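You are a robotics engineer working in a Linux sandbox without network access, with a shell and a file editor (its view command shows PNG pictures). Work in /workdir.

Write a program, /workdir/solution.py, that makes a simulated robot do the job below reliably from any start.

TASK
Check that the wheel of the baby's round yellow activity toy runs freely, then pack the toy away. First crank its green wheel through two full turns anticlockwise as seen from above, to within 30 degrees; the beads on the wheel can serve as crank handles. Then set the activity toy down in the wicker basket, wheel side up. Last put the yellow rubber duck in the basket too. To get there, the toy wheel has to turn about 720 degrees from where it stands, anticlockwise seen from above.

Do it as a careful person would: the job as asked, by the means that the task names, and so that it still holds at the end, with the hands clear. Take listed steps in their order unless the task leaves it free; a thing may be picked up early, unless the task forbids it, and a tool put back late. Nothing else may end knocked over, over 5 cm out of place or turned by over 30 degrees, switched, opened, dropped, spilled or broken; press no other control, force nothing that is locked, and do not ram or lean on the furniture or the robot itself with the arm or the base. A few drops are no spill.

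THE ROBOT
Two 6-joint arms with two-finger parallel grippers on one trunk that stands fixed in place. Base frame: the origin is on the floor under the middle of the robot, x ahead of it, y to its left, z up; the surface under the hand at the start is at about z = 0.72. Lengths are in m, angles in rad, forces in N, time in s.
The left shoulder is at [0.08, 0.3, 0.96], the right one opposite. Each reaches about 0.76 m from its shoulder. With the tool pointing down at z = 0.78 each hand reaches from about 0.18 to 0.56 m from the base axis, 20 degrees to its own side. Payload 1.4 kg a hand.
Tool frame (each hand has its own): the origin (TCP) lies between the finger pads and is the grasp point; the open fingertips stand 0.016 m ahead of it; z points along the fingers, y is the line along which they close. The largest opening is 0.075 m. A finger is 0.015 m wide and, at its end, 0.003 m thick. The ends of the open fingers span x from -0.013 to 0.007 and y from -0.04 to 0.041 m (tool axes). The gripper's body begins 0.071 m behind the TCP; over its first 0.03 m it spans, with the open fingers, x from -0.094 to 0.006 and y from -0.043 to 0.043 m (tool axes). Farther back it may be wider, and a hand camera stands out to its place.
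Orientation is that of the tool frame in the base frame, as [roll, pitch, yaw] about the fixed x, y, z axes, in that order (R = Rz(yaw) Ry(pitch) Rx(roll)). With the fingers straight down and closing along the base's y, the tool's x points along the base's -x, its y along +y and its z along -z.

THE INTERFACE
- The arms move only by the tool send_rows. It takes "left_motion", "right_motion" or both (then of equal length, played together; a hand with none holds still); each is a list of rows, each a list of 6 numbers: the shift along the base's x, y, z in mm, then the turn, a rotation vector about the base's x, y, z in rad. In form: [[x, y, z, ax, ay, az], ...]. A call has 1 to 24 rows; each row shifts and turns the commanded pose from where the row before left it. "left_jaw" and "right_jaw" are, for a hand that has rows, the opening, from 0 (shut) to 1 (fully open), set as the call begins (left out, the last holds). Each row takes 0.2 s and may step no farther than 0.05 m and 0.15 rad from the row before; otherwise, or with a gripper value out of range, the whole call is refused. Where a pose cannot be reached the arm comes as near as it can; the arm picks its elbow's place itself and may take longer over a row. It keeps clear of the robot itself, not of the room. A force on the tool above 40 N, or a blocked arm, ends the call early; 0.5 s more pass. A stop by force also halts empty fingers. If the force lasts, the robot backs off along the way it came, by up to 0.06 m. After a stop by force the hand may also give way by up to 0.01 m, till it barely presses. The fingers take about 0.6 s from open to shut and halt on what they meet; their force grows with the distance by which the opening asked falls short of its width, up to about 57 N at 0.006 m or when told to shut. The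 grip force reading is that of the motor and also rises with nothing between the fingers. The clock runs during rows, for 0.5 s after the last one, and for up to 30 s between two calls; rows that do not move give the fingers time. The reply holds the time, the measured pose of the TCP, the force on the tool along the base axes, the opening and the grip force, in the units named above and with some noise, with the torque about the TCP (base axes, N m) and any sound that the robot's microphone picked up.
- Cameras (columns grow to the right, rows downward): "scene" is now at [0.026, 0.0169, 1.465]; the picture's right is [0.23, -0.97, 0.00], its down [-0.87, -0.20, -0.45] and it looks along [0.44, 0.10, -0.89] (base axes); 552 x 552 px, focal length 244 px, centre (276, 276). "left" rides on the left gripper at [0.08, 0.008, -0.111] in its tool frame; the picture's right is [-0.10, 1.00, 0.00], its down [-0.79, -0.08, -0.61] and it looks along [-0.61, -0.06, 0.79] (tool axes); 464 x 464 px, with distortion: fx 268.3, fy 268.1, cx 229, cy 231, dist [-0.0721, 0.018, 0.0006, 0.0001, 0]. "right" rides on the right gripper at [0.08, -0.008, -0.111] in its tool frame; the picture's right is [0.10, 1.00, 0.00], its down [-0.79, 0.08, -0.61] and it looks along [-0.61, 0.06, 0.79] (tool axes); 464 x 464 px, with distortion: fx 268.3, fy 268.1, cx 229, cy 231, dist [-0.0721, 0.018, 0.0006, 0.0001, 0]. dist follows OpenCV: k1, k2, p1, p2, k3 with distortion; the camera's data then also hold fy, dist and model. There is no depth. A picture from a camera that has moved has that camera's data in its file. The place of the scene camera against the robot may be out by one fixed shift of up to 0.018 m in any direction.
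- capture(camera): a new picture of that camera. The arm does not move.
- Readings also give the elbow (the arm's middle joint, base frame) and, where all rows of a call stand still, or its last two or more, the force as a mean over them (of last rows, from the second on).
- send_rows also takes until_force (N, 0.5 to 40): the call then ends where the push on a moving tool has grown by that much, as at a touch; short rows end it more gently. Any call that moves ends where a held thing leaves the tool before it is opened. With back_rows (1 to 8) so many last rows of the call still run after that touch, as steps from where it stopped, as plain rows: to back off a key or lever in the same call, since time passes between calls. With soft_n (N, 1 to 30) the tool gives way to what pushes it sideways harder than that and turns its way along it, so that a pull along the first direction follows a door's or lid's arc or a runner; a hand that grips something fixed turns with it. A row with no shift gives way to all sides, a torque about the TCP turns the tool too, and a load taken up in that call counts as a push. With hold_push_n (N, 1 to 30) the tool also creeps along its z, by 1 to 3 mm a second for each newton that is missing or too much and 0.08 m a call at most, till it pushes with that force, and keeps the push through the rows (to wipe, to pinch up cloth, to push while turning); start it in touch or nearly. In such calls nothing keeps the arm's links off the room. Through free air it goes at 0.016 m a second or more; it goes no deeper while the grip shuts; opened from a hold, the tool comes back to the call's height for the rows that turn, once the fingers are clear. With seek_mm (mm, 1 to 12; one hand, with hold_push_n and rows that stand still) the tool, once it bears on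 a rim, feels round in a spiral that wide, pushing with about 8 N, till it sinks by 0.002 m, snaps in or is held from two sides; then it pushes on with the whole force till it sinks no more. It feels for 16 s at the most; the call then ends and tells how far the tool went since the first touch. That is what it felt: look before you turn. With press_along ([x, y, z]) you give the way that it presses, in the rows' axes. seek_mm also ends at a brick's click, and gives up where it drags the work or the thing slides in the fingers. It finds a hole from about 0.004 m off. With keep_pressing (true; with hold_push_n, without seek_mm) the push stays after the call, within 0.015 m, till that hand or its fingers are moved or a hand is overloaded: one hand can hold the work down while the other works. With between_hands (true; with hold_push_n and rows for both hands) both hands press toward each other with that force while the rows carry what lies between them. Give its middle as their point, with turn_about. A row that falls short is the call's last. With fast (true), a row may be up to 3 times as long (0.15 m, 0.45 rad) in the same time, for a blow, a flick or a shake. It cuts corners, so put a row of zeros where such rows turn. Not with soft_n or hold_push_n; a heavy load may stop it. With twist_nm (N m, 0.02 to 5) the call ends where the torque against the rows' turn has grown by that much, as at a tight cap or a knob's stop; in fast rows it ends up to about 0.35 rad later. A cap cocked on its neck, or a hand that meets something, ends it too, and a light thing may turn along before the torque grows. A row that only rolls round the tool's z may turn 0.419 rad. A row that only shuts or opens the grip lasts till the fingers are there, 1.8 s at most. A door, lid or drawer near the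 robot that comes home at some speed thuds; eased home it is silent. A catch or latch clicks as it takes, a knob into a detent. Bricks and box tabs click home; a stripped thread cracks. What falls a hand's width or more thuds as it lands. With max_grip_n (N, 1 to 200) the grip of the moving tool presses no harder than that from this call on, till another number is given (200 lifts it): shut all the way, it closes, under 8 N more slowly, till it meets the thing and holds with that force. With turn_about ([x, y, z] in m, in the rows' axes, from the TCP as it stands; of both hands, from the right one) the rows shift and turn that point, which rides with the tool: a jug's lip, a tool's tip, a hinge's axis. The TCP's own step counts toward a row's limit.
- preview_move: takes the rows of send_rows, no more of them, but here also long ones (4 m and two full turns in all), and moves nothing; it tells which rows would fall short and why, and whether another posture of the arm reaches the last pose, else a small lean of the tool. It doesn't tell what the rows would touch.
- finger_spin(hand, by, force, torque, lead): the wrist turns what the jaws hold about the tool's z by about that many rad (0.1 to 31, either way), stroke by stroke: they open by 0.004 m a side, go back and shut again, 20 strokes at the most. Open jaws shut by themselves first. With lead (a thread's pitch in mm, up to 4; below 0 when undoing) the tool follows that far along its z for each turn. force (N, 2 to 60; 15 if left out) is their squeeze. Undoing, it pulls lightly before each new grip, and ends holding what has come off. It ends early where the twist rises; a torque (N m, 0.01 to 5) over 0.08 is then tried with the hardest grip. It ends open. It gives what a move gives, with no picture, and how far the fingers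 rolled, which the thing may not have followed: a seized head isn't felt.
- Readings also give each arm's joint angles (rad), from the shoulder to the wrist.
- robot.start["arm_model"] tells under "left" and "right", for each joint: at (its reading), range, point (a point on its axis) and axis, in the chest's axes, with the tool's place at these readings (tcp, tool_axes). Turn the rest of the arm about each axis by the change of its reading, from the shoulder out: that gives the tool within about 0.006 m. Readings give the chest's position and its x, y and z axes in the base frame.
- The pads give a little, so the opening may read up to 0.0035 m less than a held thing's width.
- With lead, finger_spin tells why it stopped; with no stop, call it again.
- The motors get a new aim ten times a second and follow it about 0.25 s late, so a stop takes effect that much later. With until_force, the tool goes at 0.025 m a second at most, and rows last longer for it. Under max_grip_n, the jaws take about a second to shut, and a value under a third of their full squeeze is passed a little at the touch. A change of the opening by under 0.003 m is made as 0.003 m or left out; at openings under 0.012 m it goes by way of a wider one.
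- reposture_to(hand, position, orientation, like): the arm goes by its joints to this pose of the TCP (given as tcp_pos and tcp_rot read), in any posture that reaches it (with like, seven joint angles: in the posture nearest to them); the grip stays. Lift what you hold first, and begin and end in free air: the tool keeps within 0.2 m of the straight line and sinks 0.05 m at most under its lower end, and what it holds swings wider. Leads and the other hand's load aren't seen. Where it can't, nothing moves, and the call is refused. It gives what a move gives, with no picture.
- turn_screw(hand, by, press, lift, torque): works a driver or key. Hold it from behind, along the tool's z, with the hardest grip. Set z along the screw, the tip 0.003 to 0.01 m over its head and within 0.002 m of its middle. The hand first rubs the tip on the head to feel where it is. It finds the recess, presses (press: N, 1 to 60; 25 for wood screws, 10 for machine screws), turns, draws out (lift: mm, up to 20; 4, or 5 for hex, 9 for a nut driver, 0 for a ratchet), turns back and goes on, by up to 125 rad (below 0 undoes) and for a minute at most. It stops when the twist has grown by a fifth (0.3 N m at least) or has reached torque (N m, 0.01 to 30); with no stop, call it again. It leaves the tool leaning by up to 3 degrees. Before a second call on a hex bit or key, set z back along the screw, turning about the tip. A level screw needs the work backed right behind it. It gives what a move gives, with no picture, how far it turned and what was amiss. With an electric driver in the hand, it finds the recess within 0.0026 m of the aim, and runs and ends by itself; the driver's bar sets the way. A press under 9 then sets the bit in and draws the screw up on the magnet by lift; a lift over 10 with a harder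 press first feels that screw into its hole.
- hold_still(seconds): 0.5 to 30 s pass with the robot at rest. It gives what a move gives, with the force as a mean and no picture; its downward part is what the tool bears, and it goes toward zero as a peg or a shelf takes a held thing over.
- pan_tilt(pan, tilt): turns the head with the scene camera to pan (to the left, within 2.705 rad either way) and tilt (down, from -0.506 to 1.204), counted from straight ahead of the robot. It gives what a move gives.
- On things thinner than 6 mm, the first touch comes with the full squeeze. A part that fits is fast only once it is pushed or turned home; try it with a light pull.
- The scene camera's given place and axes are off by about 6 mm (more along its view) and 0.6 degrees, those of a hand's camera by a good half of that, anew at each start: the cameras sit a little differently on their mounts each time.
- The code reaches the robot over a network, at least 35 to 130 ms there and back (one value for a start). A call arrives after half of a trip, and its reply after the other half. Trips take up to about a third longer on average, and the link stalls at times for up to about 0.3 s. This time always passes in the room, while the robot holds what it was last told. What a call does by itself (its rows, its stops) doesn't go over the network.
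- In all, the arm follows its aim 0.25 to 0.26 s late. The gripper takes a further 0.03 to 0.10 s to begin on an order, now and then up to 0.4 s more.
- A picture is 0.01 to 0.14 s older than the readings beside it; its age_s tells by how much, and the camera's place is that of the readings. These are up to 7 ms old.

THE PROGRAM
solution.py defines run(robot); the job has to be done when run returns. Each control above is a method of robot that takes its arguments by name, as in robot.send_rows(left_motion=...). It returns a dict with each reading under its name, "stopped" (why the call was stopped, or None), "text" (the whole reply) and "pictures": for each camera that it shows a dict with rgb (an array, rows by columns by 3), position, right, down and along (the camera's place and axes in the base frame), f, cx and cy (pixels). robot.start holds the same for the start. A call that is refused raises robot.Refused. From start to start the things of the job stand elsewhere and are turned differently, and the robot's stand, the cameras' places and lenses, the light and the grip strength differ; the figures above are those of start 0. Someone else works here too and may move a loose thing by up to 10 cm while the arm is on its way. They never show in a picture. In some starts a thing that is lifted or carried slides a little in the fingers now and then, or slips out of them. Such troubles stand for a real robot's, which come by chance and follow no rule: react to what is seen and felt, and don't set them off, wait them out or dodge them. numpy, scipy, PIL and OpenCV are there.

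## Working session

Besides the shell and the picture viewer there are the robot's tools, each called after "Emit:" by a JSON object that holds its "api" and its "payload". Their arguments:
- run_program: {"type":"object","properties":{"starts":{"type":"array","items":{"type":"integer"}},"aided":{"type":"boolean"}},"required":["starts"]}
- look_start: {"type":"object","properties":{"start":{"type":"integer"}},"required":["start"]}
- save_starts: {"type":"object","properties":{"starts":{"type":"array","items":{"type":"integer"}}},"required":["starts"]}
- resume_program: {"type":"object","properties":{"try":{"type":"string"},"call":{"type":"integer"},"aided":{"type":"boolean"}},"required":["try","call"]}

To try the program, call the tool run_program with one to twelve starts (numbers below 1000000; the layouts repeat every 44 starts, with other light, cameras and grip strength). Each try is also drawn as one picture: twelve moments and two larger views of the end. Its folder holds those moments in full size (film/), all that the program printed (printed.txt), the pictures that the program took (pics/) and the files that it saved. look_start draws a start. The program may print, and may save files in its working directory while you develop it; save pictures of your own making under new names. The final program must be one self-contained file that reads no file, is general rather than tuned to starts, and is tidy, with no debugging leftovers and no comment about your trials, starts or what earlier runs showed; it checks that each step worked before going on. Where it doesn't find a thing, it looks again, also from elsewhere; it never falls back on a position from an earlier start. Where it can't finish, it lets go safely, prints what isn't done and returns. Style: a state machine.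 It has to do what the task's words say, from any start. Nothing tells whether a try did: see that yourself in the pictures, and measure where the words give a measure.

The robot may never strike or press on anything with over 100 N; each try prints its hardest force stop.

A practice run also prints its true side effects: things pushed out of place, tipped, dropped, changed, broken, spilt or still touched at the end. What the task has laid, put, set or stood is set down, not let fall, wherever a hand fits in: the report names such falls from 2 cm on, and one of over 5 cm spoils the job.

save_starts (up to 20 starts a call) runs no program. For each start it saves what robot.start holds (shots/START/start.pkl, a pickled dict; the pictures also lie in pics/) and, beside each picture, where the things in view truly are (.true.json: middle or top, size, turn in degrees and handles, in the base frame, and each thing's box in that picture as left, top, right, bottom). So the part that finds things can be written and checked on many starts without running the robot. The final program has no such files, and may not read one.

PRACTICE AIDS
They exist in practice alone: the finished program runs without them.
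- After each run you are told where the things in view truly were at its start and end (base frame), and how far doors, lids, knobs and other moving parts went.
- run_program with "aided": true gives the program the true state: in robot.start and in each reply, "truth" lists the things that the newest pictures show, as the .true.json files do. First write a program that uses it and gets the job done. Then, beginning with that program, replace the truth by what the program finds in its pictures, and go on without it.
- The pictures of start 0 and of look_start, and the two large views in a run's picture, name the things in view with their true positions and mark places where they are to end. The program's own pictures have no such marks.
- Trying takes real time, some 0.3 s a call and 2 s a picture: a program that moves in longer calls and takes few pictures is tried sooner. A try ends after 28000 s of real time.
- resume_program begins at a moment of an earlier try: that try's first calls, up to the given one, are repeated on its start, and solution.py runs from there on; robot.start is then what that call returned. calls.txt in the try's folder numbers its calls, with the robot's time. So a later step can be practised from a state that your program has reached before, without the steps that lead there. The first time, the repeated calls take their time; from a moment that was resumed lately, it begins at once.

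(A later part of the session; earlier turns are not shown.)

```bash
cd /workdir && grep -n "" runs/009_start4/trace.txt | sed -n '8,60p' | cut -c1-250; echo ......; grep -n -B14 -A8 "no clear way" runs/009_start4/trace.txt | cut -c1-200
```

```text
8:      basket by head (array([0.475, 0.212, 0.721]), 1.3, 0.89)
9:      basket (array([0.476, 0.213]), 0.3) toy [ 0.608 -0.183  0.72 ] duck [ 0.741 -0.412  0.704] shift [ 0.012 -0.007 -0.019] [array([ 0.805, -3.387,  0.   ]), array([0., 0., 0.])]
10:[ 12   17.1] decide
11:      plan right activity toy cost 9.0 yaw -52 tilt 24 stroke 100 stop False
12:[ 12   17.1] approach
13:      #18  toy q 0.82 at [ 0.608 -0.18   0.732] yaw -34 lean 0.0 in tool [10.1 -5.2 84.6] miss [-18.1  13.5  67.1] turned 0.0 skew [ 1.6 -4.2] gap 0.0711 ([0.604, -0.178, 0.736], -37.0, 0, 0.0)
14:[ 18   25.7] decide
15:      plan right activity toy cost 12.9 yaw -12 tilt 24 stroke 0 stop True
16:[ 18   25.7] approach
17:      #23  toy q 0.83 at [ 0.607 -0.18   0.73 ] yaw -34 lean 0.0 in tool [-5.  -3.  75.6] miss [-29.3   3.2  54. ] turned 0.0 skew [ 1.7 -3.7] gap 0.0711 ([0.604, -0.178, 0.736], -37.0, 0, 0.0)
18:[ 23   29.8] grip
19:      #26  toy q 0.76 at [ 0.607 -0.182  0.73 ] yaw -34 lean 0.0 in tool [ 3.4 -1.6 40.7] miss [-9.3  1.5 24.6] turned 0.0 skew [ 1.8 -3.8] gap 0.0711 ([0.604, -0.178, 0.736], -37.0, 0, 0.0)
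20:      #28  toy q 0.68 at [ 0.607 -0.182  0.73 ] yaw -34 lean 0.0 in tool [ 2.5  1.  20.4] miss [-1.6 -1.   5.8] turned 0.0 skew [ 1.8 -3.7] gap 0.0711 ([0.604, -0.178, 0.736], -37.0, 0, 0.0)
21:      #34  toy q 0.63 at [ 0.607 -0.181  0.73 ] yaw -35 lean 0.0 in tool [ 1.9 -0.3 13.7] miss [ 0.6  0.2 -0.6] turned 0.0 skew [ 1.9 -3.7] gap 0.0711 ([0.604, -0.178, 0.737], -37.0, 0, 0.0)
22:[ 35   39.6] lift
23:      #37  toy q 0.63 at [ 0.593 -0.185  0.75 ] yaw -38 lean 1.7 in tool [ 1.9 -0.2 13.8]  turned 2.2 skew [ 1.9 -3.7] gap 0.056 ([0.59, -0.181, 0.755], -40.0, 2, 3.5)
24:[ 37   41.3] carry_to_table
25:   STOP stopped in row 4 (right hand): the held thing left the tool; the commanded pose is now the measured one
26:   TEXT ['stopped in row 4 (right hand): the held thing left the tool; the commanded pose is now the measured one']
27:Setback: the right arm stopped in row 4 (right hand): the held thing left the tool; the commanded pose is now the measured one
28:[ 39   43.2] recover
29:[ 42   46.8] survey
30:      basket by head (array([0.475, 0.212, 0.721]), 1.2, 0.9)
31:      basket (array([0.476, 0.213]), 0.3) toy [ 0.584 -0.189  0.72 ] duck [ 0.741 -0.412  0.704] shift [ 0.012 -0.007 -0.019] [array([ 0.805, -3.387,  0.   ]), array([ 1.938, -3.689,  0.   ])]
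32:[ 45   52.1] decide
33:      plan right activity toy cost 7.8 yaw -52 tilt 24 stroke 100 stop False
34:[ 45   52.1] approach
35:      #50  toy q 0.83 at [ 0.582 -0.186  0.733] yaw -38 lean 0.0 in tool [ 8.9  3.8 82.6] miss [-18.8  10.5  65.2] turned 2.8 skew [ 1.5 -4.3] gap 0.0708 ([0.58, -0.184, 0.737], -40.0, 0, 3.7)
36:[ 50   59.6] grip
37:      #53  toy q 0.73 at [ 0.583 -0.188  0.733] yaw -38 lean 0.0 in tool [ 1.7 -1.8 39.6] miss [-6.6  7.9 23. ] turned 3.1 skew [ 1.5 -4.3] gap 0.0708 ([0.58, -0.184, 0.737], -40.0, 0, 3.7)
38:      #58  toy q 0.71 at [ 0.582 -0.187  0.733] yaw -38 lean 0.0 in tool [ 2.3 -0.1 20.5] miss [-1.2  1.2  5.8] turned 3.4 skew [ 1.5 -4.4] gap 0.0708 ([0.58, -0.184, 0.737], -40.0, 0, 3.7)
39:      #63  toy q 0.66 at [ 0.582 -0.188  0.733] yaw -38 lean 0.0 in tool [ 1.2 -0.8 14.3] miss [ 0.3  0.8 -0.3] turned 3.6 skew [ 1.6 -4.4] gap 0.0708 ([0.58, -0.184, 0.737], -40.0, 0, 3.7)
40:[ 64   70.7] crank
41:      #69  toy q 0.85 at [ 0.58  -0.186  0.731] yaw -35 lean 0.0 in tool [-1.7 -0.7 73.8] miss [-11.5 -28.1  53.9] turned 100.6 skew [ 1.3 -2.7] gap 0.0708 ([0.578, -0.184, 0.737], -37.0, 0, 101.2)
42:[ 69   78.5] decide
43:      plan right activity toy cost 6.5 yaw -52 tilt 24 stroke 110 stop False
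44:[ 69   78.5] approach
45:      #74  toy q 0.82 at [ 0.58  -0.186  0.733] yaw -35 lean 0.0 in tool [-1.1  2.4 70.3] miss [-21.2  13.7  50. ] turned 100.1 skew [ 1.5 -4.3] gap 0.0708 ([0.578, -0.184, 0.737], -37.0, 0, 101.2)
46:[ 74   84.2] grip
47:      #79  toy q 0.73 at [ 0.58  -0.187  0.733] yaw -35 lean 0.0 in tool [-0.6 -0.  38.4] miss [-8.9  7.6 21. ] turned 100.0 skew [ 1.5 -4.3] gap 0.0708 ([0.578, -0.184, 0.737], -37.0, 0, 101.2)
48:      #82  toy q 0.68 at [ 0.58  -0.188  0.733] yaw -35 lean 0.0 in tool [ 1.5 -0.3 19.8] miss [-1.5  1.8  4.8] turned 100.1 skew [ 1.6 -4.3] gap 0.0708 ([0.578, -0.184, 0.737], -37.0, 0, 101.2)
49:      #85  toy q 0.64 at [ 0.58  -0.188  0.733] yaw -35 lean 0.0 in tool [ 1.2  0.2 14.1] miss [-0.3  0.  -0.5] turned 100.3 skew [ 1.6 -4.4] gap 0.0708 ([0.578, -0.184, 0.737], -37.0, 0, 101.2)
50:[ 86   93.9] crank
51:      #91  toy q 0.86 at [ 0.577 -0.187  0.733] yaw -33 lean 0.0 in tool [-4.  -2.2 71.5] miss [ -7.3 -30.9  51.2] turned 208.0 skew [ 1.1 -2.5] gap 0.0708 ([0.574, -0.186, 0.737], -35.0, 0, 208.6)
52:[ 91  102.1] decide
53:      plan right activity toy cost 6.3 yaw -62 tilt 24 stroke 120 stop False
54:[ 91  102.1] approach
55:   preview right hand would fal (row 10: the arm can't take that pose from this posture; short by 0.004 m and 0.105 rad; another posture of the arm reac
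56:   preview right hand would fal (row 9: the arm can't take that pose from this posture; short by 0.003 m and 0.052 rad; another posture of the arm reach
57:   preview right hand would fal (row 8: the arm can't take that pose from this posture; short by 0.002 m and 0.052 rad; another posture of the arm reach
58:   preview right hand would fal (row 5: joint 4 at its end (1 is at the shoulder); short by 0.003 m and 0.052 rad; another posture of the arm reaches th
59:   preview right hand would fal (row 6: joint 4 at its end (1 is at the shoulder); short by 0.003 m and 0.052 rad; another posture of the arm reaches th
60:   preview right hand would fal (row 5: the arm can't take that pose from this posture; short by 0.002 m and 0.052 rad; another posture of the arm reach
......
49-      #85  toy q 0.64 at [ 0.58  -0.188  0.733] yaw -35 lean 0.0 in tool [ 1.2  0.2 14.1] miss [-0.3  0.  -0.5] turned 100.3 skew [ 1.6 -4.4] gap 0.0708 ([0.578, -0.184, 0.737], -37.0, 0, 101.2)
50-[ 86   93.9] crank
51-      #91  toy q 0.86 at [ 0.577 -0.187  0.733] yaw -33 lean 0.0 in tool [-4.  -2.2 71.5] miss [ -7.3 -30.9  51.2] turned 208.0 skew [ 1.1 -2.5] gap 0.0708 ([0.574, -0.186, 0.737], -35.0, 0, 208.6)
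52-[ 91  102.1] decide
53-      plan right activity toy cost 6.3 yaw -62 tilt 24 stroke 120 stop False
54-[ 91  102.1] approach
55-   preview right hand would fal (row 10: the arm can't take that pose from this posture; short by 0.004 m and 0.105 rad; another posture of the arm reac
56-   preview right hand would fal (row 9: the arm can't take that pose from this posture; short by 0.003 m and 0.052 rad; another posture of the arm reach
57-   preview right hand would fal (row 8: the arm can't take that pose from this posture; short by 0.002 m and 0.052 rad; another posture of the arm reach
58-   preview right hand would fal (row 5: joint 4 at its end (1 is at the shoulder); short by 0.003 m and 0.052 rad; another posture of the arm reaches th
59-   preview right hand would fal (row 6: joint 4 at its end (1 is at the shoulder); short by 0.003 m and 0.052 rad; another posture of the arm reaches th
60-   preview right hand would fal (row 5: the arm can't take that pose from this posture; short by 0.002 m and 0.052 rad; another posture of the arm reach
61-   preview right hand would fal (row 5: joint 4 at its end (1 is at the shoulder); short by 0.005 m and 0.157 rad; another posture of the arm reaches th
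62-   preview right hand would fal (row 6: joint 4 at its end (1 is at the shoulder); short by 0.005 m and 0.157 rad; another posture of the arm reaches th
63:Setback: the right arm has no clear way
64-[ 99  102.1] recover
65-[100  104.8] survey
66-      basket by head (array([0.475, 0.212, 0.721]), 1.3, 0.85)
67-      basket (array([0.476, 0.213]), 0.3) toy [ 0.577 -0.187  0.716] duck [ 0.741 -0.412  0.704] shift [ 0.012 -0.007 -0.019] [array([ 0.805, -3.387,  0.   ]), array([ 1.061, -2.487,  0.   ])]
68-[104  111.3] decide
69-      plan right activity toy cost 6.8 yaw -62 tilt 24 stroke 120 stop False
70-[104  111.3] approach
71-      #109  toy q 0.83 at [ 0.577 -0.188  0.734] yaw -32 lean 0.0 in tool [ 2.2 -0.  82.6] miss [-19.6  19.5  62.4] turned 207.2 skew [ 1.3 -4.4] gap 0.0708 ([0.574, -0.186, 0.737], -35.0, 0, 208.6
```

```bash
cd /workdir && grep -n -B42 -A16 "heard: thud" runs/009_start4/trace.txt | cut -c1-260;  grep -n -B12 -A3 "no clear way" runs/009_start12/trace.txt | cut -c1-200 | head -60
```

```text
125-      plan right activity toy cost 3.8 yaw -42 tilt 16 stroke 90 stop False
126-[224  230.5] approach
127-      #229  toy q 0.88 at [ 0.564 -0.193  0.733] yaw -13 lean 0.0 in tool [-0.3  1.2 71.8] miss [-15.9   6.9  54.9] turned 626.9 skew [ 1.2 -4. ] gap 0.0708 ([0.563, -0.19, 0.737], -16.0, 0, 628.0)
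128-[229  236.3] grip
129-      #232  toy q 0.80 at [ 0.565 -0.194  0.733] yaw -13 lean 0.0 in tool [ 1.8 -2.2 39.3] miss [-3.9  4.7 24.4] turned 626.5 skew [ 1.2 -4.1] gap 0.0708 ([0.563, -0.19, 0.737], -16.0, 0, 628.0)
130-      #240  toy q 0.73 at [ 0.565 -0.194  0.733] yaw -13 lean 0.0 in tool [ 1.1  0.4 19.8] miss [-0.8  0.   5.5] turned 626.4 skew [ 1.3 -3.9] gap 0.0708 ([0.563, -0.19, 0.737], -16.0, 0, 628.0)
131-      #245  toy q 0.73 at [ 0.564 -0.194  0.733] yaw -13 lean 0.0 in tool [ 1.8 -0.2 14.8] miss [ 1.1 -0.5  0.8] turned 626.4 skew [ 1.3 -4.1] gap 0.0708 ([0.563, -0.19, 0.737], -16.0, 0, 628.0)
132-[246  249.8] crank
133-      #251  toy q 0.90 at [ 0.563 -0.191  0.733] yaw -10 lean 0.0 in tool [-3.7 -2.4 67.5] miss [ -8.4 -18.5  50.7] turned 713.1 skew [ 1.1 -2.8] gap 0.0708 ([0.56, -0.188, 0.737], -13.0, 0, 714.1)
134-[251  257.2] survey
135-      basket by head (array([0.475, 0.212, 0.722]), 1.3, 0.88)
136-      basket (array([0.476, 0.213]), 0.3) toy [ 0.563 -0.191  0.716] duck [ 0.741 -0.412  0.704] shift [ 0.012 -0.007 -0.019] [array([ 0.805, -3.387,  0.   ]), array([ 1.109, -2.761,  0.   ])]
137-[255  263.6] decide
138-      plan right activity toy cost 9.4 yaw -32 tilt 16 stroke 0 stop True
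139-[255  263.6] approach
140-      #260  toy q 0.89 at [ 0.561 -0.191  0.732] yaw -10 lean 0.0 in tool [ 4.9  0.  81.7] miss [-15.    4.   65.7] turned 713.2 skew [ 1.4 -4. ] gap 0.0708 ([0.56, -0.188, 0.737], -13.0, 0, 714.1)
141-[260  271.1] grip
142-      #263  toy q 0.79 at [ 0.562 -0.193  0.732] yaw -10 lean 0.0 in tool [-1.1 -3.  38.8] miss [-6.6  5.7 23.2] turned 713.2 skew [ 1.4 -3.9] gap 0.0708 ([0.56, -0.188, 0.737], -13.0, 0, 714.1)
143-      #265  toy q 0.72 at [ 0.561 -0.193  0.732] yaw -10 lean 0.0 in tool [-0.1  0.4 20.2] miss [-2.1  0.4  5.6] turned 713.1 skew [ 1.3 -4. ] gap 0.0708 ([0.56, -0.188, 0.737], -13.0, 0, 714.1)
144-      #267  toy q 0.69 at [ 0.562 -0.193  0.732] yaw -10 lean 0.0 in tool [ 0.   0.5 14.7] miss [-0.6 -0.3  0.3] turned 713.1 skew [ 1.3 -4. ] gap 0.0708 ([0.56, -0.188, 0.737], -13.0, 0, 714.1)
145-[268  277.4] lift
146-      #270  toy q 0.66 at [ 0.552 -0.195  0.755] yaw -13 lean 1.8 in tool [ 0.4 -0.2 14.2]  turned 716.0 skew [ 1.3 -4. ] gap 0.056 ([0.55, -0.191, 0.759], -15.0, 2, 716.9)
147-[270  279.2] carry_to_table
148-      #273  toy q 0.66 at [ 0.452 -0.031  0.759] yaw -13 lean 2.0 in tool [ 0.3 -0.2 14.2]  turned 716.2 skew [ 1.3 -4. ] gap 0.056 ([0.449, -0.025, 0.759], -16.0, 2, 717.1)
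149-      lowered: miss [ 3.3  2.6 -1.9] trail [ 1.1  1.2 11.1] z [16.5 14.2 11.8  9.9  5.4  1.3 -0.1 -0.6 -0.8] Fz [-1.3, -0.9, -0.1, -0.1, 0.5, -0.5, 0.6, 2.4, 3.9]
150-[282  289.8] release
151-      #286  toy q 0.83 at [ 0.463 -0.024  0.736] yaw -12 lean 0.0 in tool [-4.5  5.8 69.7] miss [-19.9   2.4  52.2] turned 715.2 skew [ 0.6 -3.8] gap 0.0708 ([0.459, -0.019, 0.737], -15.0, 0, 716.2)
152-[286  293.1] survey
153-      basket by head (array([0.474, 0.212, 0.722]), 1.3, 0.86)
154-      basket (array([0.476, 0.213]), 0.3) toy [ 0.463 -0.024  0.719] duck [ 0.741 -0.412  0.704] shift [ 0.012 -0.007 -0.019] [array([ 0.805, -3.387,  0.   ]), array([ 0.567, -3.784,  0.   ])]
155-[290  299.8] decide
156-      plan left activity toy cost 4.9 yaw 9 tilt 16 stroke 0 stop False
157-[290  299.8] approach
158-      #296  toy q 0.89 at [ 0.461 -0.015  0.734] yaw -15 lean 0.0 in tool [ 9.2  6.5 86.2] miss [-13.8  -0.6  71.4] turned 715.3 skew [ 1.7 -2.7] gap 0.0711 ([0.459, -0.019, 0.737], -15.0, 0, 716.2)
159-[296  310.0] grip
160-      #299  toy q 0.77 at [ 0.461 -0.015  0.734] yaw -15 lean 0.0 in tool [-0.4 -0.3 37.8] miss [-6.   4.  22.4] turned 715.3 skew [ 1.7 -2.6] gap 0.0711 ([0.459, -0.019, 0.737], -15.0, 0, 716.2)
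161-      #307  toy q 0.76 at [ 0.46  -0.016  0.734] yaw -15 lean 0.0 in tool [ 1.  -1.5 22.4] miss [-0.6  2.1  8. ] turned 715.0 skew [ 1.7 -2.6] gap 0.0711 ([0.459, -0.019, 0.737], -15.0, 0, 716.2)
162-      #315  toy q 0.71 at [ 0.46  -0.017  0.734] yaw -15 lean 0.0 in tool [ 0.7 -0.3 13.1] miss [ 0.7 -0.  -1.1] turned 714.9 skew [ 1.7 -2.6] gap 0.0711 ([0.459, -0.019, 0.737], -15.0, 0, 716.2)
163-[316  326.3] lift
164-      #318  toy q 0.76 at [ 0.453 -0.011  0.762] yaw -14 lean 2.1 in tool [ 0.8  0.1 13.1]  turned 713.7 skew [ 1.7 -2.6] gap 0.0557 ([0.452, -0.013, 0.763], -13.0, 2, 714.7)
165-[318  328.1] carry_to_basket
166-   STOP stopped in row 24 (left hand): the held thing left the tool; the commanded pose is now the measured one
167:   TEXT ['heard: thud', 'stopped in row 24 (left hand): the held thing left the tool; the commanded pose is now the measured one']
168-Setback: the left arm stopped in row 24 (left hand): the held thing left the tool; the commanded pose is now the measured one
169-[320  334.0] recover
170-[322  336.0] survey
171-      basket by head (array([0.475, 0.213, 0.721]), 1.3, 0.75)
172-      basket (array([0.476, 0.213]), 0.3) toy [0.521 0.206 0.72 ] duck [ 0.741 -0.412  0.704] shift [ 0.012 -0.007 -0.019] [array([ 1.658, -2.643,  0.   ]), array([ 0.567, -3.784,  0.   ])]
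173-[325  340.7] decide
174-Setback: no arm can get at the rubber duck
175-[325  340.7] recover
176-[325  340.7] survey
177-      basket by head (array([0.475, 0.213, 0.721]), 1.4, 0.77)
178-      basket (array([0.476, 0.213]), 0.3) toy [0.521 0.206 0.72 ] duck [ 0.741 -0.412  0.704] shift [ 0.012 -0.007 -0.019] [array([ 1.658, -2.643,  0.   ]), array([ 0.567, -3.784,  0.   ])]
179-[326  340.7] decide
180-Setback: no arm can get at the rubber duck
181-[326  340.7] recover
182-[326  340.7] survey
183-      basket by head (array([0.475, 0.213, 0.721]), 1.4, 0.76)
23-      plan right activity toy cost 5.0 yaw -60 tilt 8 stroke 170 stop False
24-[ 26   28.4] approach
25-      #31  toy q 0.92 at [ 0.49  -0.047  0.736] yaw -100 lean 0.0 in tool [ 1.3 -0.4 82.7] miss [-7.1  4.2 68.5] turned 0.0 skew [-0.2 -2.5] gap 0.0711 ([0.49, -0.044, 0.736], -101.0, 0, 0.0)
26-[ 31   31.8] grip
27-      #34  toy q 0.84 at [ 0.489 -0.047  0.736] yaw -100 lean 0.0 in tool [-0.7  0.9 37.8] miss [-3.1  0.9 23.8] turned 0.0 skew [-0.2 -2.5] gap 0.0711 ([0.49, -0.044, 0.736], -101.0, 0, 0.0)
28-      #42  toy q 0.78 at [ 0.489 -0.047  0.736] yaw -100 lean 0.0 in tool [-1.5  0.2 17. ] miss [-1.   0.3  3.1] turned 0.0 skew [-0.2 -2.4] gap 0.0711 ([0.49, -0.044, 0.736], -101.0, 0, 0.0)
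29-      #46  toy q 0.75 at [ 0.489 -0.046  0.736] yaw -100 lean 0.0 in tool [-0.5 -0.2 14.2] miss [ 0.3 -0.   0.5] turned 0.0 skew [-0.1 -2.5] gap 0.0711 ([0.49, -0.044, 0.736], -101.0, 0, 0.0)
30-[ 47   44.3] crank
31-      #53  toy q 0.92 at [ 0.494 -0.048  0.738] yaw -100 lean 0.0 in tool [ 2.5 -4.8 65.1] miss [ 4.8 -7.7 51.5] turned 169.7 skew [-0.6 -1.9] gap 0.0711 ([0.493, -0.044, 0.737], -101.0, 0, 169.8)
32-[ 53   55.0] decide
33-      plan right activity toy cost 5.0 yaw -60 tilt 16 stroke 130 stop False
34-[ 53   55.0] approach
35:Setback: the right arm has no clear way
36-[ 53   55.0] recover
37-[ 53   55.0] survey
38-      basket by head (array([0.365, 0.252, 0.721]), 160.5, 0.78)
--
44-[ 63   72.8] grip
45-      #70  toy q 0.74 at [ 0.493 -0.047  0.736] yaw -100 lean 0.0 in tool [-0.  -0.3 37.1] miss [-5.7  3.5 21.8] turned 169.6 skew [-0.  -2.4] gap 0.0711 ([0.493, -0.044, 0.737], -101.0, 0, 169.8)
46-      #73  toy q 0.70 at [ 0.492 -0.047  0.735] yaw -100 lean 0.0 in tool [ 1.2 -0.3 20.7] miss [-0.7  0.7  6.4] turned 169.2 skew [ 0.  -2.5] gap 0.0711 ([0.493, -0.044, 0.737], -101.0, 0, 169.8)
47-      #76  toy q 0.69 at [ 0.492 -0.046  0.735] yaw -100 lean 0.0 in tool [ 0.7 -0.1 14.4] miss [ 0.3 -0.   0.2] turned 169.3 skew [ 0.  -2.6] gap 0.0711 ([0.493, -0.044, 0.737], -101.0, 0, 169.8)
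48-[ 77   83.8] crank
49-      #82  toy q 0.91 at [ 0.492 -0.047  0.736] yaw -101 lean 0.0 in tool [-2.9 -5.5 68.2] miss [  2.5 -22.5  51.4] turned 300.4 skew [-0.4 -1.6] gap 0.0707 ([0.492, -0.043, 0.737], -102.0, 0, 300.
50-[ 82   92.6] decide
51-      plan right activity toy cost 4.6 yaw -60 tilt 8 stroke 170 stop False
52-[ 82   92.6] approach
53-   preview right hand would fal (row 10: the arm can't take that pose from this posture; short by 0.003 m and 0.122 rad; another posture of the arm reac
54-   preview right hand would fal (row 10: joint 4 at its end (1 is at the shoulder); short by 0.003 m and 0.122 rad; another posture of the arm reaches t
55-   preview right hand would fal (row 9: joint 4 at its end (1 is at the shoulder); short by 0.002 m and 0.052 rad; another posture of the arm reaches th
56:Setback: the right arm has no clear way
57-[ 85   92.6] recover
58-[ 85   92.6] survey
59-      basket by head (array([0.366, 0.252, 0.72 ]), 160.4, 0.79)
--
63-[ 89  100.7] approach
64-      #95  toy q 0.93 at [ 0.491 -0.046  0.736] yaw -101 lean 0.0 in tool [ 0.9 -2.5 83.5] miss [-7.3  4.5 69.2] turned 300.2 skew [-0.2 -2.5] gap 0.0707 ([0.492, -0.043, 0.737], -102.0, 0, 300.5)
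65-[ 95  109.2] grip
66-      #98  toy q 0.88 at [ 0.491 -0.046  0.736] yaw -101 lean 0.0 in tool [-0.4 -1.2 39.9] miss [-2.2  2.4 26. ] turned 300.3 skew [-0.1 -2.5] gap 0.0707 ([0.492, -0.043, 0.737], -102.0, 0, 300.5)
67-      #104  toy q 0.78 at [ 0.491 -0.046  0.736] yaw -101 lean 0.0 in tool [-0.2  0.8 18.7] miss [-0.4 -0.6  5. ] turned 300.2 skew [-0.2 -2.4] gap 0.0707 ([0.492, -0.043, 0.737], -102.0, 0, 300.5)
68-      #112  toy q 0.78 at [ 0.491 -0.045  0.736] yaw -101 lean 0.0 in tool [-1.3  0.5 11.9] miss [-0.4 -0.4 -1.9] turned 300.1 skew [-0.1 -2.4] gap 0.0707 ([0.492, -0.043, 0.737], -102.0, 0, 300.5)
69-      #115  toy q 0.77 at [ 0.491 -0.045  0.736] yaw -101 lean 0.0 in tool [-0.9  0.4 13.9] miss [-0.3 -0.4  0.1] turned 300.0 skew [-0.  -2.4] gap 0.0707 ([0.492, -0.043, 0.737], -102.0, 0, 300.5)
70-[116  124.9] crank
71-      #122  toy q 0.92 at [ 0.497 -0.046  0.738] yaw -106 lean 0.0 in tool [ 1.2 -3.7 72. ] miss [ 5.9 -8.  58.3] turned 469.6 skew [-0.6 -1.9] gap 0.0714 ([0.496, -0.041, 0.737], -106.0, 0, 469.6)
72-[122  136.0] decide
73-      plan right activity toy cost 5.1 yaw -60 tilt 16 stroke 130 stop False
74-[122  136.0] approach
75:Setback: the right arm has no clear way
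76-[122  136.0] recover
77-[122  136.0] survey
78-      basket by head (array([0.364, 0.251, 0.722]), 160.6, 0.78)
```

```bash
cd /workdir && cat src/35_duck.py src/40_basket.py dev/t_plan.py
```

```text
# ---------------------------------------------------------------- seeing the duck

def duck_parts_hit(eye, rays):
    """For rays from `eye` in the duck's frame: which of its ellipsoids each one meets."""
    sight, ways = (eye[..., None, :] - DUCK[:, :3]) / DUCK[:, 3:], unit(rays[..., None, :] / DUCK[:, 3:])
    return (sight * sight).sum(-1) - (sight * ways).sum(-1) ** 2 < 1


def duck_outline(eye):
    """The duck's outline seen from `eye`: points, and points a little further on."""
    loops = []
    for centre, radii in zip(DUCK[:, :3], DUCK[:, 3:]):
        sight = (eye - centre) / radii
        nearness = 1 / (sight @ sight)
        loops.append(centre + radii * (sight * nearness + ball_outline(sight, 0.0, np.sqrt(1 - nearness), 36)))
    loops = np.array(loops)
    free = ~(duck_parts_hit(eye, loops - eye) & ~np.eye(len(DUCK), dtype=bool)[:, None]).any(-1)
    return loops[free], (loops + 0.01 * (np.roll(loops, -1, 1) - np.roll(loops, 1, 1)))[free]


def duck_depth(axes):
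    """How far the duck reaches below its middle when it is turned like this."""
    up = axes[2]
    return (np.linalg.norm(DUCK[:, 3:] * up, axis=1) - (DUCK[:, :3] - DUCK_MIDDLE) @ up).max()


def match_duck(view, middle, turns, unknown):
    """Poses of the duck near `middle` that explain the picture's colours, the best first: (score, pose)."""
    eye, cell = view.pose.p, 0.004
    sight = unit(middle - eye)
    first = unit(np.cross(view.pose.R[:, 1], sight))
    plane = np.array([first, np.cross(sight, first)]) * cell

    def grid(half):
        return middle + np.stack(np.meshgrid(*[np.arange(-half, half + 1)] * 2), -1) @ plane

    pixels = view.project(grid(24))
    beak = sample(view.colours["beak"], pixels)
    known = view.holds(pixels) * (1 - sample(unknown, pixels))
    evidence = np.float32((2 * np.maximum(sample(view.colours["yellow"], pixels), beak) - 1) * known)
    rays, matches = grid(15) - eye, []
    for axes in turns:
        hit = duck_parts_hit((eye - middle) @ axes + DUCK_MIDDLE, rays @ axes)
        body = np.float32(hit.any(-1))
        score = cv2.matchTemplate(evidence, 2 * body - cv2.dilate(body, np.ones((5, 5))), cv2.TM_CCORR)
        score += 2 * cv2.matchTemplate(np.float32(beak * known), np.float32(hit[..., 1]), cv2.TM_CCORR)
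        row, column = np.unravel_index(score.argmax(), score.shape)
        place = middle + np.array([column - 9, row - 9]) @ plane
        matches.append((score.max() / (2 * body.sum()), Pose(place - axes @ DUCK_MIDDLE, axes)))
    return sorted(matches, key=lambda match: -match[0])


def refine_duck(view, guess, unknown, lean):
    """Fit the duck's outline to the picture; `lean` is how far its upright may be off the guess."""
    glow, brightest = view.rgb @ np.float32([0.7, 0.3, -1]), view.rgb.max(-1)
    middle = guess.apply(DUCK_MIDDLE)
    size = view.focal[0] / np.linalg.norm(middle - view.pose.p) / 1000
    height_doubt = 0.004 + 0.025 * np.linalg.norm((middle - view.pose.p)[:2])
    x = np.zeros(6)

    def moved(x):
        return guess.turned(x[3:], middle).shifted(x[:3])

    for reach in (max(3, 6 * size), max(2.5, 4 * size), 3, 2):
        pose = moved(x)
        points, ahead = duck_outline(pose.local(view.pose.p))
        pixels = view.project(pose.apply(points))
        normals = outward(pixels, view.project(pose.apply(ahead)))
        edges, clear = find_edges(view, glow, pixels, normals, reach, 30)
        clear &= sample(brightest, edges + 2.5 * normals) > 0.25 * sample(brightest, edges - 2.5 * normals)
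        if clear.sum() < 20:
            return None
        x, miss, _ = fit_edges(lambda x: view.project(moved(x).apply(points[clear])), edges[clear], normals[clear],
                               [0.02, 0.02, height_doubt, lean, lean, 0.3], max(reach / 4, 0.8), x)
    fitting = np.zeros(len(points), bool)
    fitting[clear] = abs(miss) < max(0.8, 0.8 * size)
    open_view = view.holds(pixels) & (sample(unknown, pixels + 2.5 * normals) < 0.5) | fitting
    return Sighting(moved(x), fitting.sum() / max(open_view.sum(), 0.6 * len(points)))


def toy_cover(view, toy):
    """The part of the picture that the toy fills, if its pose is known."""
    covered = np.zeros(view.rgb.shape[:2], np.float32)
    if toy is not None and view.pose.local(toy.p)[2] > 0.08:
        outline = slab_outline(toy.local(view.pose.p), np.array([0, 0.002, 0.0165]), 0.091, 0.02, 2.48, 3.8, 40)
        cv2.fillPoly(covered, [np.int32(view.project(toy.apply(outline)))], 1.0)
    return covered


def see_duck(view, floor, covered, expected=None, lean=0.03):
    """The duck outside the covered part of a picture: where expected, else standing or else lying at that height."""
    unknown = np.maximum(covered, view.colours["dark"])
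    near = expected and refine_duck(view, expected, unknown, lean)
    if near and near.quality > 0.7:
        return near
    yellow = cv2.morphologyEx(view.colours["yellow"] * (1 - covered), cv2.MORPH_OPEN, np.ones((3, 3), np.uint8))
    middles = []
    for blob in blobs(yellow, 60):
        middle = view.on_level(blob.mean(0), floor + DUCK_MIDDLE[2])
        area = len(blob) * (view.pose.local(middle)[2] / view.focal[0]) ** 2
        if 0.0008 < area < 0.012 and np.hypot(*middle[:2]) < 1.0:
            middles.append(middle)
    upright = yawed(np.radians(np.arange(0, 360, 15)))
    tipped = turn(np.c_[np.r_[0.8 * circle(6), 1.5 * circle(10), 2.2 * circle(6), [[np.pi, 0]]], np.zeros(23)])
    best, needed = (near, near.quality + 0.05) if near and near.quality > 0.5 else (None, 0.5)
    for turns, lean in ((upright, 0.03), ((upright[::2, None] @ tipped).reshape(-1, 3, 3), 0.3)):
        for middle in middles[:4]:
            for score, pose in match_duck(view, middle, turns, unknown)[:4]:
                fit = refine_duck(view, pose, unknown, lean) if score > 0.3 else None
                if fit and fit.quality > needed:
                    best, needed = fit, fit.quality
        needed = max(needed + 0.2, 0.7)
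        if needed > 0.95:
            break
    return best


# ---------------------------------------------------------------- seeing the basket

def rounded_box(half, corner, spacing):
    """Points, anticlockwise, round a level rectangle with rounded corners."""
    ways, points = np.array([[1, 0], [0, 1], [-1, 0], [0, -1], [1, 0], [0, 1]]), []
    for k in range(4):
        first, last = (ways[k] + ways[k + 1]) * (half - corner), (ways[k + 2] + ways[k + 1]) * (half - corner)
        points += list(first + corner * circle(12)[3 * k:3 * k + 3])
        points += list(np.linspace(first, last, int(2 * half[k % 2] / spacing)) + corner * ways[k + 1])
    return np.c_[points, np.zeros(len(points))]


def basket_outline(eye):
    """The basket's outline seen from `eye`: points, and points a little further on."""
    rim = rounded_box(RIM_HALF - RIM_TUBE, RIM_CORNER - RIM_TUBE, 0.012) + (BASKET_HEIGHT - RIM_TUBE) * UP
    foot = rounded_box(FOOT_HALF, FOOT_CORNER, 0.012)
    along = [unit(np.roll(loop, -1, 0) - np.roll(loop, 1, 0)) for loop in (rim, foot)]
    points = np.r_[rim + RIM_TUBE * unit(np.cross(along[0], eye - rim)), foot]
    flat = ((points - eye)[:, :2] / (eye - points)[:, 2:]).astype(np.float32)
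    hull = cv2.convexHull(flat)
    outer = np.array([cv2.pointPolygonTest(hull, point.tolist(), True) < 0.002 for point in flat])
    return points[outer], (points + 1e-3 * np.concatenate(along))[outer]


def match_basket(view, centre, reach, yaws):
    """The basket's best place on the table within `reach` of a centre: (score, pose)."""
    steps = np.linspace(-reach, reach, 13)
    shifts = np.stack(np.meshgrid(steps, steps, [0.0]), -1).reshape(-1, 1, 3)
    evidence = view.colours["wicker"] - view.colours["pale"]
    best = (-np.inf, None)
    for yaw in yaws:
        pose = Pose([centre[0], centre[1], TABLE_Z], yawed(yaw))
        outline = basket_outline(pose.local(view.pose.p))[0][::2]
        out = unit(outline * [1, 1, 0])
        inside, outside = (sum(sample(evidence, view.project(pose.apply(outline + side * step * out) + shifts)).mean(1)
                               for step in (0.012, 0.03)) for side in (-1, 1))
        score = (inside - outside) / 4
        if score.max() > best[0]:
            best = score.max(), pose.shifted(shifts[score.argmax(), 0])
    return best


def refine_basket(view, guess, spread):
    """Fit the basket's outline to the picture; `spread` is how far the camera may be off, in m and rad."""
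    red, _, blue = cv2.split(view.balanced)
    size = view.focal[0] / np.linalg.norm(guess.p + BASKET_HEIGHT * UP - view.pose.p) / 1000
    weave = cv2.getStructuringElement(cv2.MORPH_ELLIPSE, (2 * int(1 + 3 * size) + 1,) * 2)
    warmth = cv2.morphologyEx((red - blue) / (red + blue + 30), cv2.MORPH_CLOSE, weave)
    x = np.zeros(6)

    def moved(x):
        return (guess * Pose([x[0], x[1], 0], yawed(x[2]))).shifted(x[3] * UP).turned([x[4], x[5], 0], view.pose.p)

    for reach in (max(5, 24 * size), max(4, 14 * size), max(3, 6 * size), 3):
        pose = moved(x)
        points, ahead = basket_outline(pose.local(view.pose.p))
        pixels = view.project(pose.apply(points))
        normals = outward(pixels, view.project(pose.apply(ahead)))
        edges, clear = find_edges(view, warmth, pixels, normals, reach, 0.08)
        clear &= sample(view.colours["pale"], edges + 3 * normals) > 0.5
        clear &= sample(view.colours["wicker"], edges - 2 * normals) > 0.3
        if clear.sum() < 20:
            return None
        x, miss, doubt = fit_edges(lambda x: view.project(moved(x).apply(points[clear])), edges[clear], normals[clear],
                                   [0.03, 0.03, 0.2, spread[0], spread[1], spread[1]], max(reach / 4, 0.8), x)
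    return Sighting(moved(x), (abs(miss) < 1.5).sum() / len(points))


def see_basket(view):
    """The basket anywhere in a picture, or None."""
    wicker = cv2.morphologyEx(view.colours["wicker"], cv2.MORPH_OPEN, np.ones((3, 3), np.uint8))
    centres = [view.on_level(blob.mean(0), TABLE_Z + 0.09) for blob in blobs(wicker, 1200)[:4]]
    guesses = [match_basket(view, centre, 0.09, np.radians(np.arange(0, 180, 10)))
               for centre in centres if np.hypot(*centre[:2]) < 1.0]
    score, pose = max(guesses, key=lambda guess: guess[0], default=(0, None))
    return refine_basket(view, pose, (0.015, 0.01)) if score > 0.4 else None


def see_basket_near(view, rough):
    """The basket near a rough pose, in the picture of a hand that may be some degrees askew; or None."""
    guess = match_basket(view, rough.p, 0.04, rough.yaw + np.array([-0.06, 0.0, 0.06]))[1]
    askew = [guess.turned([*way, 0], view.pose.p) for way in np.r_[[[0, 0]], 0.06 * circle(6)]]
    middle = guess.apply(BASKET_HEIGHT * UP)
    guesses = [pose.shifted(view.on_level(view.project(middle), pose.apply(BASKET_HEIGHT * UP)[2])
                            - pose.apply(BASKET_HEIGHT * UP)) for pose in askew]
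    fits = filter(None, (refine_basket(view, pose, (0.01, 0.06)) for pose in guesses))
    best = max(fits, key=lambda fit: fit.quality, default=None)
    return best if best and best.quality > 0.3 else None


exec(open('/workdir/dev/load.py').read())
class R: pass
def tp(t): return Pose([*t['centre'][:2],.72],yawed(np.radians(t['yaw'])))
def show(p): return 'none' if p is None or np.isinf(p.cost) else '%s c%.1f yaw%.0f tilt%.0f %s'%(p.arm.name[0],p.cost,np.degrees(wrap(p.yaw-p.arm.bearing(p.thing.pinch()))),np.degrees(p.tilt),'stroke %.0f'%np.degrees(p.stroke) if p.stroke else 'STOP' if p.stopovers else 'in')
for i in map(int,sys.argv[1:]) if sys.argv[1:] else range(20):
    r=R(); r.start=pickle.load(open(f'shots/{i}/start.pkl','rb')); T=truth(i)
    if 'rubber duck' not in T: continue
    arms=[Arm(r,h) for h in ('left','right')]; room=Room(); room.move_basket(tp(T['wicker basket'])); room.toy.pose=tp(T['baby activity toy']); room.duck.pose=tp(T['rubber duck'])
    room.map_clutter(View(r.start['pictures']['scene'])); room.note_footprints(); t0=time.time()
    print(i,'crank:',show(plan_stroke(room,arms,12.)),end='')
    for th in (room.toy,room.duck):
        print('\n    ',th.name,end=': ')
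        for k in range(3):
            p=plan_packing(room,arms,th); print(show(p),end=' ')
            if np.isinf(p.cost): break
            a=p.arm; g=th.grip(p.yaw,p.tilt); a.load=th; a.in_hand=g.inverse()*th.pose
            q=plan_place(room,a,*(p.stopovers or (room.basket_spots(th),0.))); th.pose=q*a.in_hand; a.load=None
            print('->',(th.pose.p if p.stopovers else room.basket.local(th.pose.p))[:2].round(3),'clr %.3f slack %.2f'%(room.clearance(q.p,q.R,hand_balls(th.opening),th),a.slack(q.p,q.R)),end=' | ')
            room.note_footprints()
            if not p.stopovers: break
    print(' %.1fs'%(time.time()-t0))
```

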